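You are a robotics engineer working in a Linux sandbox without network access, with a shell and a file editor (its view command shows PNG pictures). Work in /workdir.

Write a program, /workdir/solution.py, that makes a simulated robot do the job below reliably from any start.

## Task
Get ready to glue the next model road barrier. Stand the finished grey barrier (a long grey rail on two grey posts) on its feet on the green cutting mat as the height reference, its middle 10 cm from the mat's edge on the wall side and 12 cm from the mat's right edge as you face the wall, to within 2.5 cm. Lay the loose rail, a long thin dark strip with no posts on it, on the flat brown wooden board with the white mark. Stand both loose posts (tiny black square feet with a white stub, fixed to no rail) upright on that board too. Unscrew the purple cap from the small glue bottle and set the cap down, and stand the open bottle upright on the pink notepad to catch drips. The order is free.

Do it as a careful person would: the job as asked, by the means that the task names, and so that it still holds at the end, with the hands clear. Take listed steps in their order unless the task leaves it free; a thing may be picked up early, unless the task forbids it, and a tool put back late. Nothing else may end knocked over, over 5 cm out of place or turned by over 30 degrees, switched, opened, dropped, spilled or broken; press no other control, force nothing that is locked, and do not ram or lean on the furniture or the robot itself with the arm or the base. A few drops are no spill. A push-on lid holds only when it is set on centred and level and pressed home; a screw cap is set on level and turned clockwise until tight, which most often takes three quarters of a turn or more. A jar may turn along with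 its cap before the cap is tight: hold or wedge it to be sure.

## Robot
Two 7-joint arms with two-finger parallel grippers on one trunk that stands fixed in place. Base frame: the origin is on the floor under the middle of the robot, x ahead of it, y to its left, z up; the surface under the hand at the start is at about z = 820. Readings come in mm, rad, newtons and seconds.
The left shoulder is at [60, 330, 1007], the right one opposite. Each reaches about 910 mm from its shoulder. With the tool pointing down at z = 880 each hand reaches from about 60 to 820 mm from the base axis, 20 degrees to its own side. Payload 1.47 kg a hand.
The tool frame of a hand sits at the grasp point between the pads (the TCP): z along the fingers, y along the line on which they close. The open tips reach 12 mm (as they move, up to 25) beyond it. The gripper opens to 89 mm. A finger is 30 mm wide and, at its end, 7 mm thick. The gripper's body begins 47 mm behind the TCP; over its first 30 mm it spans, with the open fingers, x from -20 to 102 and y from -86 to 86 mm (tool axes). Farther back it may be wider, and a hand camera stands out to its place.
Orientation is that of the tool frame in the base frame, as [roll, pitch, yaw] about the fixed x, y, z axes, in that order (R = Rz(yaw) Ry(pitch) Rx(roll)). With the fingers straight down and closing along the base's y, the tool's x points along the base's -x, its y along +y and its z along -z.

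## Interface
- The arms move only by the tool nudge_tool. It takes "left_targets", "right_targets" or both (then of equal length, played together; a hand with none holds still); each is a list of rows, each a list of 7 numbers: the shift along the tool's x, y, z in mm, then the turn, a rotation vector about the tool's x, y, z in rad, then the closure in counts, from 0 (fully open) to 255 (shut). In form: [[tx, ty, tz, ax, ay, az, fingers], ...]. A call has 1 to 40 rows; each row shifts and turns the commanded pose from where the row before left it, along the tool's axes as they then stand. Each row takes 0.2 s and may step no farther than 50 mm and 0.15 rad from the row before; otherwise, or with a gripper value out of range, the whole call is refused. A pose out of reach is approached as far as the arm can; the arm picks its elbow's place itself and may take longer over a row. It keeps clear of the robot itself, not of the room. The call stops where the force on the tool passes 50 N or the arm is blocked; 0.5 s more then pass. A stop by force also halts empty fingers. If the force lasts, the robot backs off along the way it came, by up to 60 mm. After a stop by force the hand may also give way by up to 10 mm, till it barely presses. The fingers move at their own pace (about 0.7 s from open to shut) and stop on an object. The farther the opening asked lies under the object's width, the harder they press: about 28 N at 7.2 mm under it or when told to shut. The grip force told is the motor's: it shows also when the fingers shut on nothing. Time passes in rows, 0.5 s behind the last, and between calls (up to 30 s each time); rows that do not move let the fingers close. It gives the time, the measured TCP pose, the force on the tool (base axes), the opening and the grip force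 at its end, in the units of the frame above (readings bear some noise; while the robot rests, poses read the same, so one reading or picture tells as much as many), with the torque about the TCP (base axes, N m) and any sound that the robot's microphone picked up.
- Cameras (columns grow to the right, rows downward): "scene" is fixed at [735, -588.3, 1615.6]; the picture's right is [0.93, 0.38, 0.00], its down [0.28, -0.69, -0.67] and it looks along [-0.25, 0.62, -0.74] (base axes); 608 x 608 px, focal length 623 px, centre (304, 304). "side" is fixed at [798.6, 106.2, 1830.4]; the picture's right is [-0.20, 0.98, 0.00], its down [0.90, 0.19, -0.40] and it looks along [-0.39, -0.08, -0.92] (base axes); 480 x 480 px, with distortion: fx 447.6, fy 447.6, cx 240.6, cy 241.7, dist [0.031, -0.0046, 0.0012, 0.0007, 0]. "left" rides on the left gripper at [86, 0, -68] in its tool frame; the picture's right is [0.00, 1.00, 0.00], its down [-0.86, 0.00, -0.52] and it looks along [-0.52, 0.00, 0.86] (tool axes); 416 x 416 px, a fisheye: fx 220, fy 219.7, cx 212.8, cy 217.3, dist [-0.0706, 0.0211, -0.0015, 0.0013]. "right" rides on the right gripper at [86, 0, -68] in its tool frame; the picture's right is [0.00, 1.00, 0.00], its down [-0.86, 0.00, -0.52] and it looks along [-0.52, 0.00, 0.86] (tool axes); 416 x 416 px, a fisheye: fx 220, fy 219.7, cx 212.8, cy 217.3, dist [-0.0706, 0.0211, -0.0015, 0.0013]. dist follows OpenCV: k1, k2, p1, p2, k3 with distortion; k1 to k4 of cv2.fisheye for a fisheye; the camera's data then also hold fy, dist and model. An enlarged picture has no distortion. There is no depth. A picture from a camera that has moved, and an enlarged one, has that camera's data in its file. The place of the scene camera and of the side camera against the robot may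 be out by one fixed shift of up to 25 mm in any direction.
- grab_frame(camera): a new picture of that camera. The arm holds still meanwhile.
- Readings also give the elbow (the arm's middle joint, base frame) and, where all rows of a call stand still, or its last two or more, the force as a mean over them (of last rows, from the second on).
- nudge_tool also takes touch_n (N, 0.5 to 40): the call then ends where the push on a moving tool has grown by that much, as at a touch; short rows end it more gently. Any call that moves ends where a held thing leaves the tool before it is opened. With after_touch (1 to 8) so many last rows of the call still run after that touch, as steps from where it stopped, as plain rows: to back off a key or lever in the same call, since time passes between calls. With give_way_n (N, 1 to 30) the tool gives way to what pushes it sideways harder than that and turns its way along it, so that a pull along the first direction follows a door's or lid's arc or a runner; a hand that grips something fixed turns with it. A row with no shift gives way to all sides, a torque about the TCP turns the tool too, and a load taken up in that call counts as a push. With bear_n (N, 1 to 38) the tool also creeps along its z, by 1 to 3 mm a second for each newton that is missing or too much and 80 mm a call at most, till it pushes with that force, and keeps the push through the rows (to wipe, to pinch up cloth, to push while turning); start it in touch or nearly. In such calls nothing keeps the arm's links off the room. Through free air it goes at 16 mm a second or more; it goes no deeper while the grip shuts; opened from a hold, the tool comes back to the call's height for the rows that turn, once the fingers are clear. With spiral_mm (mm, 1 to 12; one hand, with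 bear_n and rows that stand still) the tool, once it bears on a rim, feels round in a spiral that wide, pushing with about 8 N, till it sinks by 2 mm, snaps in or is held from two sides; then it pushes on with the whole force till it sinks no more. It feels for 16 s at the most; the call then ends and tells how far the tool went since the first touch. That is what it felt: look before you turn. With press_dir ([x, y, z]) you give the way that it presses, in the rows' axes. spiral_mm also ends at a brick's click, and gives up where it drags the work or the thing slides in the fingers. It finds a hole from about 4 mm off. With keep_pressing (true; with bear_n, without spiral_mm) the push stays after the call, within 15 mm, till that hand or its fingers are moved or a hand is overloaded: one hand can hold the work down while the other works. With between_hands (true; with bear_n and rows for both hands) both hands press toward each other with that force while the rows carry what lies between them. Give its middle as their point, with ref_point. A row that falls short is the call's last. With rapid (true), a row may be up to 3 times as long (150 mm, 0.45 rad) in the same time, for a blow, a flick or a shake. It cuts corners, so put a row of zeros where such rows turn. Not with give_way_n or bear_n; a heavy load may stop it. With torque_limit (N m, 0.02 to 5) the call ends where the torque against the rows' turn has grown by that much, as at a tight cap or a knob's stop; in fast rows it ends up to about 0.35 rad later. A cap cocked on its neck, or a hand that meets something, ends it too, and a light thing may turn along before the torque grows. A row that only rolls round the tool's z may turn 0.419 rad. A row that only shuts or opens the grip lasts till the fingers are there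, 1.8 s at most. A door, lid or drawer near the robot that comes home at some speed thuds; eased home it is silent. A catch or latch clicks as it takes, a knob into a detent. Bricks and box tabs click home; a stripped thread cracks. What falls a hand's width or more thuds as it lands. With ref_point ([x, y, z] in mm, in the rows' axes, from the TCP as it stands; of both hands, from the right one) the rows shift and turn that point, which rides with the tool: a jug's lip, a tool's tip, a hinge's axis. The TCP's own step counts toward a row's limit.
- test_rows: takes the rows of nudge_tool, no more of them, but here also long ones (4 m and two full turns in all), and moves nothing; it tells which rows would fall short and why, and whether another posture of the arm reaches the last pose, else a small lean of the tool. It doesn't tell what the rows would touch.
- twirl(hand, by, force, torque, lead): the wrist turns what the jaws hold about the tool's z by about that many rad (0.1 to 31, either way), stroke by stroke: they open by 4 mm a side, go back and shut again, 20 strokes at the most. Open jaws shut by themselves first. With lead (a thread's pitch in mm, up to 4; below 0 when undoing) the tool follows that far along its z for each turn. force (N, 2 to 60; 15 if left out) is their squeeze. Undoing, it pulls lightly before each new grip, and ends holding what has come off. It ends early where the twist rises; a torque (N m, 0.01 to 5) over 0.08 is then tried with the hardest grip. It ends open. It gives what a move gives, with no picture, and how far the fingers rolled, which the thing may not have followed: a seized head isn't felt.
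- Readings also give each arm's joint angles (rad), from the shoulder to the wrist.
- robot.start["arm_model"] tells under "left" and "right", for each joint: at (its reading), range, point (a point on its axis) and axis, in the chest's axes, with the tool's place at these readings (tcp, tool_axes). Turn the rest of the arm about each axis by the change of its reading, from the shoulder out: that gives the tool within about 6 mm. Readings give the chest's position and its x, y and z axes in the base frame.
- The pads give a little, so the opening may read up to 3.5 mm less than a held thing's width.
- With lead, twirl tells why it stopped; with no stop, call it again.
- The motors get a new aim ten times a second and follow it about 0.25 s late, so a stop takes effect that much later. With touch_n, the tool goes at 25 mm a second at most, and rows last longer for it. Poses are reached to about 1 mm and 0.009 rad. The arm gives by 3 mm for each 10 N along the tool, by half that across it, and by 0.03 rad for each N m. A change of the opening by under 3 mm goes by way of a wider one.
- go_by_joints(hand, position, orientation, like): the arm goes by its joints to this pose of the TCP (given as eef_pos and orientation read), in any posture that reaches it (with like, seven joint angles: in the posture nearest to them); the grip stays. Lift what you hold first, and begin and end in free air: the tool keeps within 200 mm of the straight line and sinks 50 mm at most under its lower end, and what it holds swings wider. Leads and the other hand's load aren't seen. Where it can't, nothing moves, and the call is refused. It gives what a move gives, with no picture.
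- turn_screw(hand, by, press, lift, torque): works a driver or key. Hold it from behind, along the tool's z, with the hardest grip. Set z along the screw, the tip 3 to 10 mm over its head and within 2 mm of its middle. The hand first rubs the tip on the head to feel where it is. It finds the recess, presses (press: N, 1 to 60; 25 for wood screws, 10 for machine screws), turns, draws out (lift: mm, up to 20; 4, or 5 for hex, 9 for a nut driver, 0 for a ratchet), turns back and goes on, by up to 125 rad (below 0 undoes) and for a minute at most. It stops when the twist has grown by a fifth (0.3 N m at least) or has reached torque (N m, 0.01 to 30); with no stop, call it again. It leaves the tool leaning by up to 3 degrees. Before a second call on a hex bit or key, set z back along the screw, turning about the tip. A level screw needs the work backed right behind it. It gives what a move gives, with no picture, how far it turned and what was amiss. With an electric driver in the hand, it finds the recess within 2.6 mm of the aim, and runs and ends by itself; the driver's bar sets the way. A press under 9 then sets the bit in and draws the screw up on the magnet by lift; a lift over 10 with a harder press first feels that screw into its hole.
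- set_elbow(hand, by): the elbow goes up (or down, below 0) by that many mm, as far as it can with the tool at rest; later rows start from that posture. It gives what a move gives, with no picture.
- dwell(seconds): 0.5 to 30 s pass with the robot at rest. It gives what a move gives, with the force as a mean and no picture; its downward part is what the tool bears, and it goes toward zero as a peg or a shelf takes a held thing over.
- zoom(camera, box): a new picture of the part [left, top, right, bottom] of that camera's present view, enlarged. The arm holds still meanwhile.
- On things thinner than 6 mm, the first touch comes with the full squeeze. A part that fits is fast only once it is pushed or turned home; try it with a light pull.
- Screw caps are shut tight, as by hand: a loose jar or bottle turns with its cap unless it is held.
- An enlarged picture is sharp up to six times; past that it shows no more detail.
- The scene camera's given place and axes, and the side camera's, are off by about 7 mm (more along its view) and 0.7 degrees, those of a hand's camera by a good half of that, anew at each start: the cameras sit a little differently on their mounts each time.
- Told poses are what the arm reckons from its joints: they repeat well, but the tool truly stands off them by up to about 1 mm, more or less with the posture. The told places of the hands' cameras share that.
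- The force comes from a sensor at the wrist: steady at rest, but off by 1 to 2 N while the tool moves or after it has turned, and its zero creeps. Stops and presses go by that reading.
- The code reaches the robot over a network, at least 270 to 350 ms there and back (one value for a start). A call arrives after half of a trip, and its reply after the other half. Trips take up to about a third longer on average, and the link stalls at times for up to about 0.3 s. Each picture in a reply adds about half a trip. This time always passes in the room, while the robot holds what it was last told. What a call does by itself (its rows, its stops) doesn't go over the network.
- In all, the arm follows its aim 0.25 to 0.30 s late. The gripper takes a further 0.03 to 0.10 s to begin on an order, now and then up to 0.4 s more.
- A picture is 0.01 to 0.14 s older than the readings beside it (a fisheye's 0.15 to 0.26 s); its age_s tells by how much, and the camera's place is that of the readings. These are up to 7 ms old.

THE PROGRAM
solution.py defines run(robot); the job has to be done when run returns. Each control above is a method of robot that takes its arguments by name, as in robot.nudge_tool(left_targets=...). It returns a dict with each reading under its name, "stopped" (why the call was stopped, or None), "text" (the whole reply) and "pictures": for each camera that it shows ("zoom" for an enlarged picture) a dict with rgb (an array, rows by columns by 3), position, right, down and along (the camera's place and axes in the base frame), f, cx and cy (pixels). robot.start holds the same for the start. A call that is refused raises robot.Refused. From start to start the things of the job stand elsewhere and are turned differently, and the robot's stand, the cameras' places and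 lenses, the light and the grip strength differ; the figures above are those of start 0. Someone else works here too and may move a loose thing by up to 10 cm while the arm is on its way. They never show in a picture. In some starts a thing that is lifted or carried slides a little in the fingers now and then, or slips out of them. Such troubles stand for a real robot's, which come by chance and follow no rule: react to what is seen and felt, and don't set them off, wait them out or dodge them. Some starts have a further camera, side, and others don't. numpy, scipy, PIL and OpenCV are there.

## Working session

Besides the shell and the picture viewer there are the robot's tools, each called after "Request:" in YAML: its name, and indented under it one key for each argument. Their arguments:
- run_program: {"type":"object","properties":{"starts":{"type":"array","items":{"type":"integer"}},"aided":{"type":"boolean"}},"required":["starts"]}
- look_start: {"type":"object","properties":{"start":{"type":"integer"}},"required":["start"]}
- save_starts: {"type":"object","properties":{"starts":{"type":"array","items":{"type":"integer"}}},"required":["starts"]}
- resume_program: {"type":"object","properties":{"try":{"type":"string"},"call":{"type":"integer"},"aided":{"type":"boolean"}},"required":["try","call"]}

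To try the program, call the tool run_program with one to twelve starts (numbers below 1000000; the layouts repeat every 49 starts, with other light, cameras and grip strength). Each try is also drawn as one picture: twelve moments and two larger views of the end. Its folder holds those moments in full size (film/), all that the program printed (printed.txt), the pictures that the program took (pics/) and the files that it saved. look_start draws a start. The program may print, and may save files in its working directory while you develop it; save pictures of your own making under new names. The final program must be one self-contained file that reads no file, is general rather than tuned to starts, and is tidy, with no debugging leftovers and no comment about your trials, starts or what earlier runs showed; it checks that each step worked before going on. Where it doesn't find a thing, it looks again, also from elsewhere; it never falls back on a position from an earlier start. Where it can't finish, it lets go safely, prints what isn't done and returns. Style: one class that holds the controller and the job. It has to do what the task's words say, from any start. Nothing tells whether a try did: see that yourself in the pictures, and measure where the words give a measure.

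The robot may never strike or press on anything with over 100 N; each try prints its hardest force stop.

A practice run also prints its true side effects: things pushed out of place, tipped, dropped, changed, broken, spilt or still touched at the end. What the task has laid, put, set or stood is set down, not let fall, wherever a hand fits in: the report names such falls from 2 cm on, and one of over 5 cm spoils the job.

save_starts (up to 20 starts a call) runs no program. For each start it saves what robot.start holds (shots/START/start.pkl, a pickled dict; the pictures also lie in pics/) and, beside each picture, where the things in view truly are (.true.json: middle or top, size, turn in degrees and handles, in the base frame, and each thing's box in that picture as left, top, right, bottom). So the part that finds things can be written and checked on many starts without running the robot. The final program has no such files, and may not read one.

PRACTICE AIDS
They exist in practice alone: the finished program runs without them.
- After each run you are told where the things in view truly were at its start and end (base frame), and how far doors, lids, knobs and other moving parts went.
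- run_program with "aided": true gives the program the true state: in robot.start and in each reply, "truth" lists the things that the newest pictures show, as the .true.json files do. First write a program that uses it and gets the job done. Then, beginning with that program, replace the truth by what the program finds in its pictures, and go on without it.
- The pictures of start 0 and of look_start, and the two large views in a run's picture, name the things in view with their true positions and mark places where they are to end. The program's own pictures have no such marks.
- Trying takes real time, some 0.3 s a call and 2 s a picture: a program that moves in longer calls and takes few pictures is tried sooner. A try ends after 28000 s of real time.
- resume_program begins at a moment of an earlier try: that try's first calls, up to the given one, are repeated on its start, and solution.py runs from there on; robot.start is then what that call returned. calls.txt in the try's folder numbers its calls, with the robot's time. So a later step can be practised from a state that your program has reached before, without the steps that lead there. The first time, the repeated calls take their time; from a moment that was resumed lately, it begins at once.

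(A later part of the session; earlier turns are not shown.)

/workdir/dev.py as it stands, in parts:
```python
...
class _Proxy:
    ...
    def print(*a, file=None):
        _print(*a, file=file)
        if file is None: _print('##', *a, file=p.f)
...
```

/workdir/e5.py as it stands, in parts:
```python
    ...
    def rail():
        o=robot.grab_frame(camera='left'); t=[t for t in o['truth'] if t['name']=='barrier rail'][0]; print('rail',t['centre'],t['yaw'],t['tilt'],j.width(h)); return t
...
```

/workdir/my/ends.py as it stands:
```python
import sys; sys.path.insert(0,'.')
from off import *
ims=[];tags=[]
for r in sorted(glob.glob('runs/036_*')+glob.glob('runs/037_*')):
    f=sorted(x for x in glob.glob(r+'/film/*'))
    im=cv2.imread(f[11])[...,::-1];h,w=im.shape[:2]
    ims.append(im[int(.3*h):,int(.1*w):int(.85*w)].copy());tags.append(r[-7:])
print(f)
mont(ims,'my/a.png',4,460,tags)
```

```bash
cd /workdir && python3 - <<'E'
import numpy as np
# start: barrier, mat, rail(x,y,yaw), board(x,y,yaw), bottle, pad, post, post
D={34:((816,-154),(765,-50),(515,1,-90),(540,0,-90),(544,-576),(543,-575),(563,79),(562,-82)),
35:((816,-107),(765,0),(516,50,-90),(540,50,-90),(544,-264),(542,-265),(561,128),(562,-31)),
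36:((866,-53),(815,50),(563,99,-90),(590,100,-90),(444,-384),(441,-384),(612,182),(611,21)),
37:((866,-157),(815,-50),(562,1,-90),(590,0,-90),(518,-569),(518,-570),(611,78),(611,-81)),
38:((866,-104),(815,0),(568,17,-98),(595,12,82),(537,-255),(535,-255),(627,88),(605,-71)),
39:((764,-157),(715,-50),(479,23,-92),(507,22,-92),(484,-476),(482,-475),(531,99),(524,-62)),
40:((815,-155),(765,-50),(507,-31,-95),(536,-35,-95),(540,-293),(539,-292),(558,44),(551,-116)),
41:((816,-104),(765,0),(463,179,1),(467,151,-179),(538,-374),(537,-374),(547,134),(387,127)),
42:((815,-51),(765,50),(500,72,-87),(528,72,93),(376,-395),(374,-396),(544,153),(554,-7)),
43:((764,-108),(715,0),(463,51,-90),(490,50,-90),(387,-471),(386,-472),(511,129),(511,-29)),
44:((763,-104),(715,0),(457,65,-82),(487,69,98),(397,-373),(397,-373),(496,151),(516,-6)),
45:((765,-109),(715,0),(447,104,-104),(472,97,-104),(456,-381),(454,-381),(513,169),(475,15)),
46:((818,-104),(765,0),(504,78,-88),(529,77,-88),(428,-384),(425,-385),(548,160),(554,0)),
47:((866,-103),(815,0),(546,75,-105),(574,66,74),(611,-418),(609,-419),(572,-17),(616,138)),
48:((764,-57),(715,50),(464,97,-90),(490,100,-90),(473,-455),(473,-453),(513,18),(512,178))}
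h=lambda a:np.array([np.cos(np.radians(a)),np.sin(np.radians(a))])
for s,v in D.items():
    b,m,r,B,o,p,p1,p2=map(np.array,v)
    ins=lambda q:min(125-abs((q-B[:2])@h(B[2])),50-abs((q-B[:2])@h(B[2]+90)))
    print(s,'wall edge',m[0]+150-b[0],'right edge',b[1]-(m[1]-225),'off %.1f'%np.hypot(*(b-m-[50,-105])),'| rail ends inside %.0f'%min(ins(r[:2]+k*105*h(r[2])) for k in(1,-1)),'posts inside %.0f'%min(ins(p1),ins(p2)),'bottle off %.1f'%np.hypot(*(o-p)))
E
cmp main.py solution.py && cmp solution.py runs/038_start48/solution.py && echo same; grep -nE "open\(|pickle|truth|print\(|^class |TODO|sleep" solution.py
sed -i "s#glob.glob('runs/036_\*')+glob.glob('runs/037_\*')#glob.glob('runs/038_*')#; s#im\[int(.3\*h):,int(.1\*w):int(.85\*w)\]#im#; s#'my/a.png',4,460#'my/a.png',3,600#" my/ends.py && python3 my/ends.py >/dev/null
```

```text
34 wall edge 99 right edge 121 off 1.4 | rail ends inside 19 posts inside 27 bottle off 1.4
35 wall edge 99 right edge 118 off 2.2 | rail ends inside 20 posts inside 28 bottle off 2.2
36 wall edge 99 right edge 122 off 2.2 | rail ends inside 19 posts inside 28 bottle off 3.0
37 wall edge 99 right edge 118 off 2.2 | rail ends inside 19 posts inside 29 bottle off 1.0
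38 wall edge 99 right edge 121 off 1.4 | rail ends inside 19 posts inside 29 bottle off 2.0
39 wall edge 101 right edge 118 off 2.2 | rail ends inside 20 posts inside 29 bottle off 2.2
40 wall edge 100 right edge 120 off 0.0 | rail ends inside 19 posts inside 28 bottle off 1.4
41 wall edge 99 right edge 121 off 1.4 | rail ends inside 16 posts inside 27 bottle off 1.0
42 wall edge 100 right edge 124 off 4.0 | rail ends inside 19 posts inside 28 bottle off 2.2
43 wall edge 101 right edge 117 off 3.2 | rail ends inside 19 posts inside 29 bottle off 1.4
44 wall edge 102 right edge 121 off 2.2 | rail ends inside 20 posts inside 30 bottle off 0.0
45 wall edge 100 right edge 116 off 4.0 | rail ends inside 19 posts inside 27 bottle off 2.0
46 wall edge 97 right edge 121 off 3.2 | rail ends inside 18 posts inside 28 bottle off 3.2
47 wall edge 99 right edge 122 off 2.2 | rail ends inside 19 posts inside 29 bottle off 2.2
48 wall edge 101 right edge 118 off 2.2 | rail ends inside 17 posts inside 27 bottle off 2.0
same
243:class GluingSetup:
1294:                print("Trouble:", trouble)
1306:        print("Not seen in its place: " + ", ".join(undone) if undone else "Everything is in its place.")
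```

View /workdir/my/a.png

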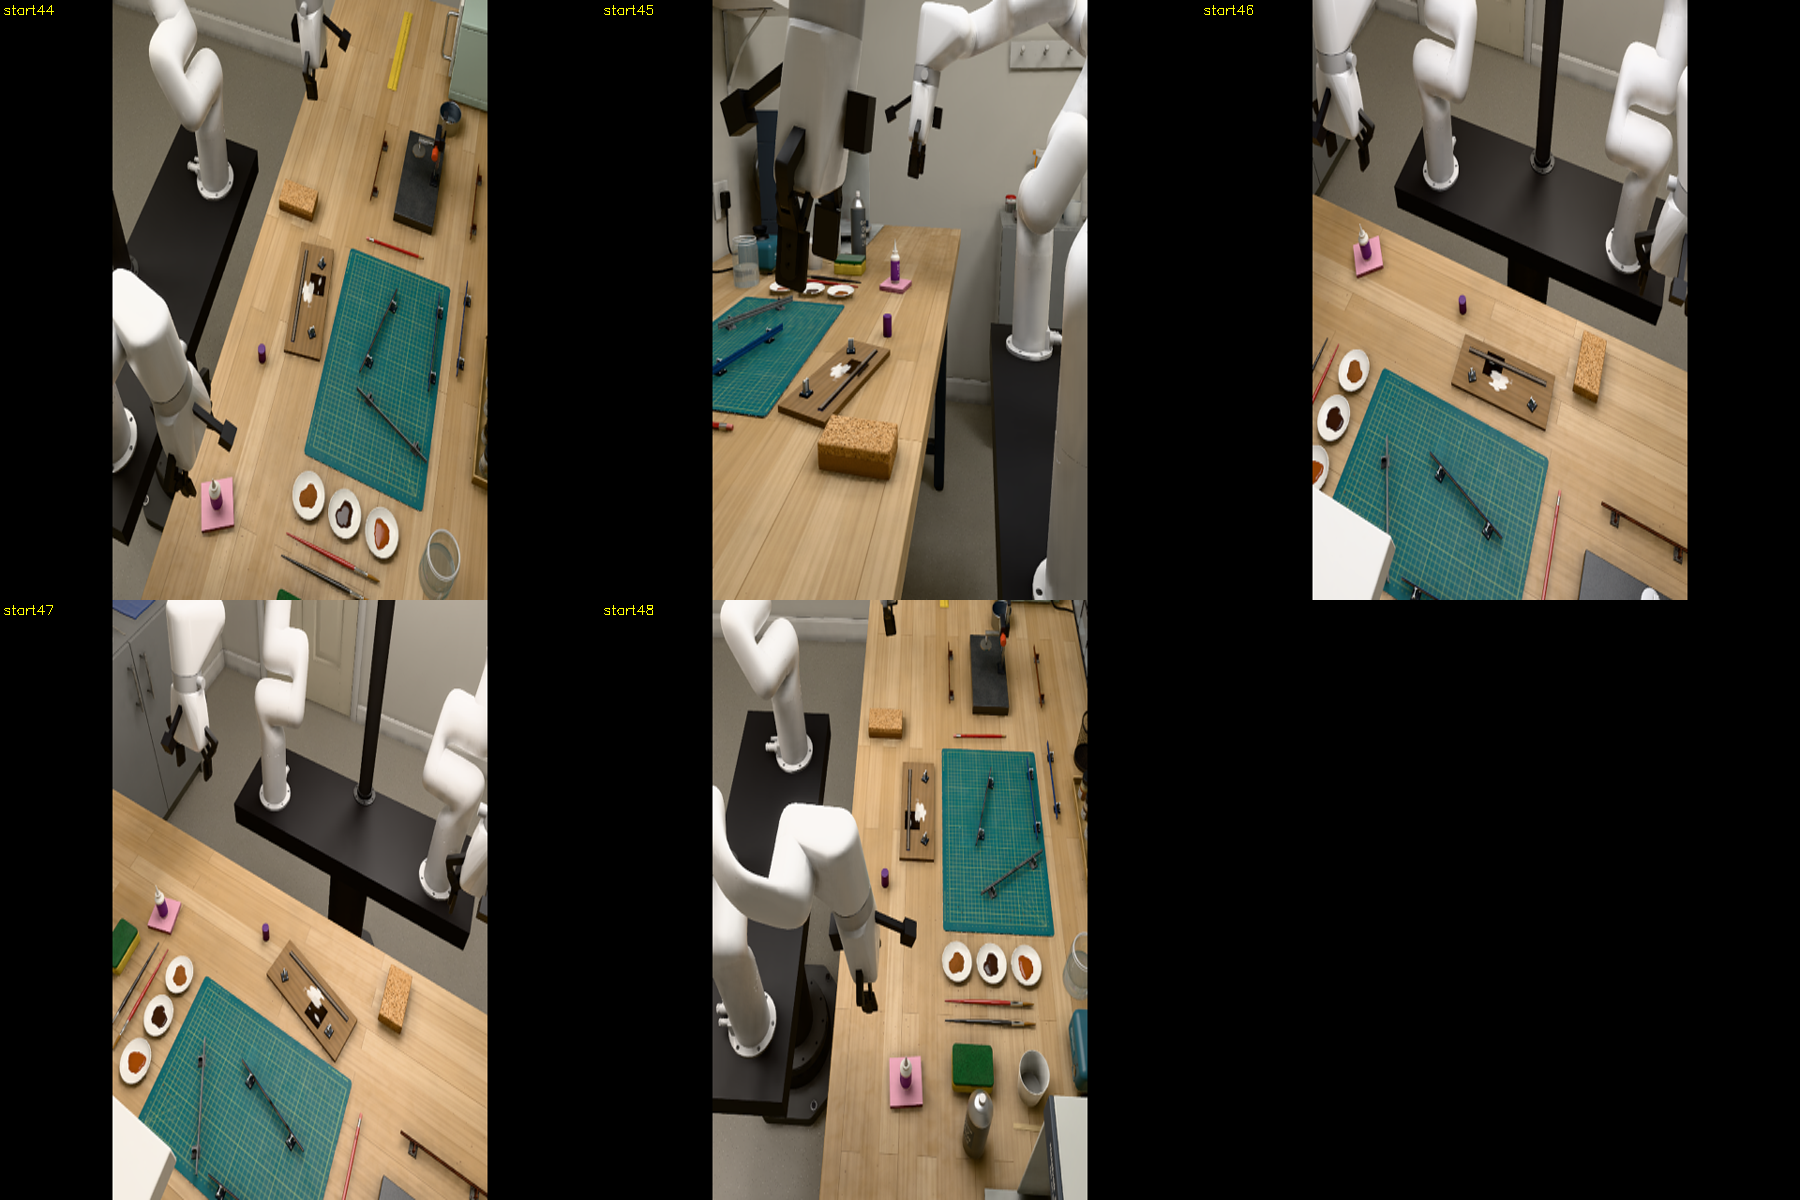

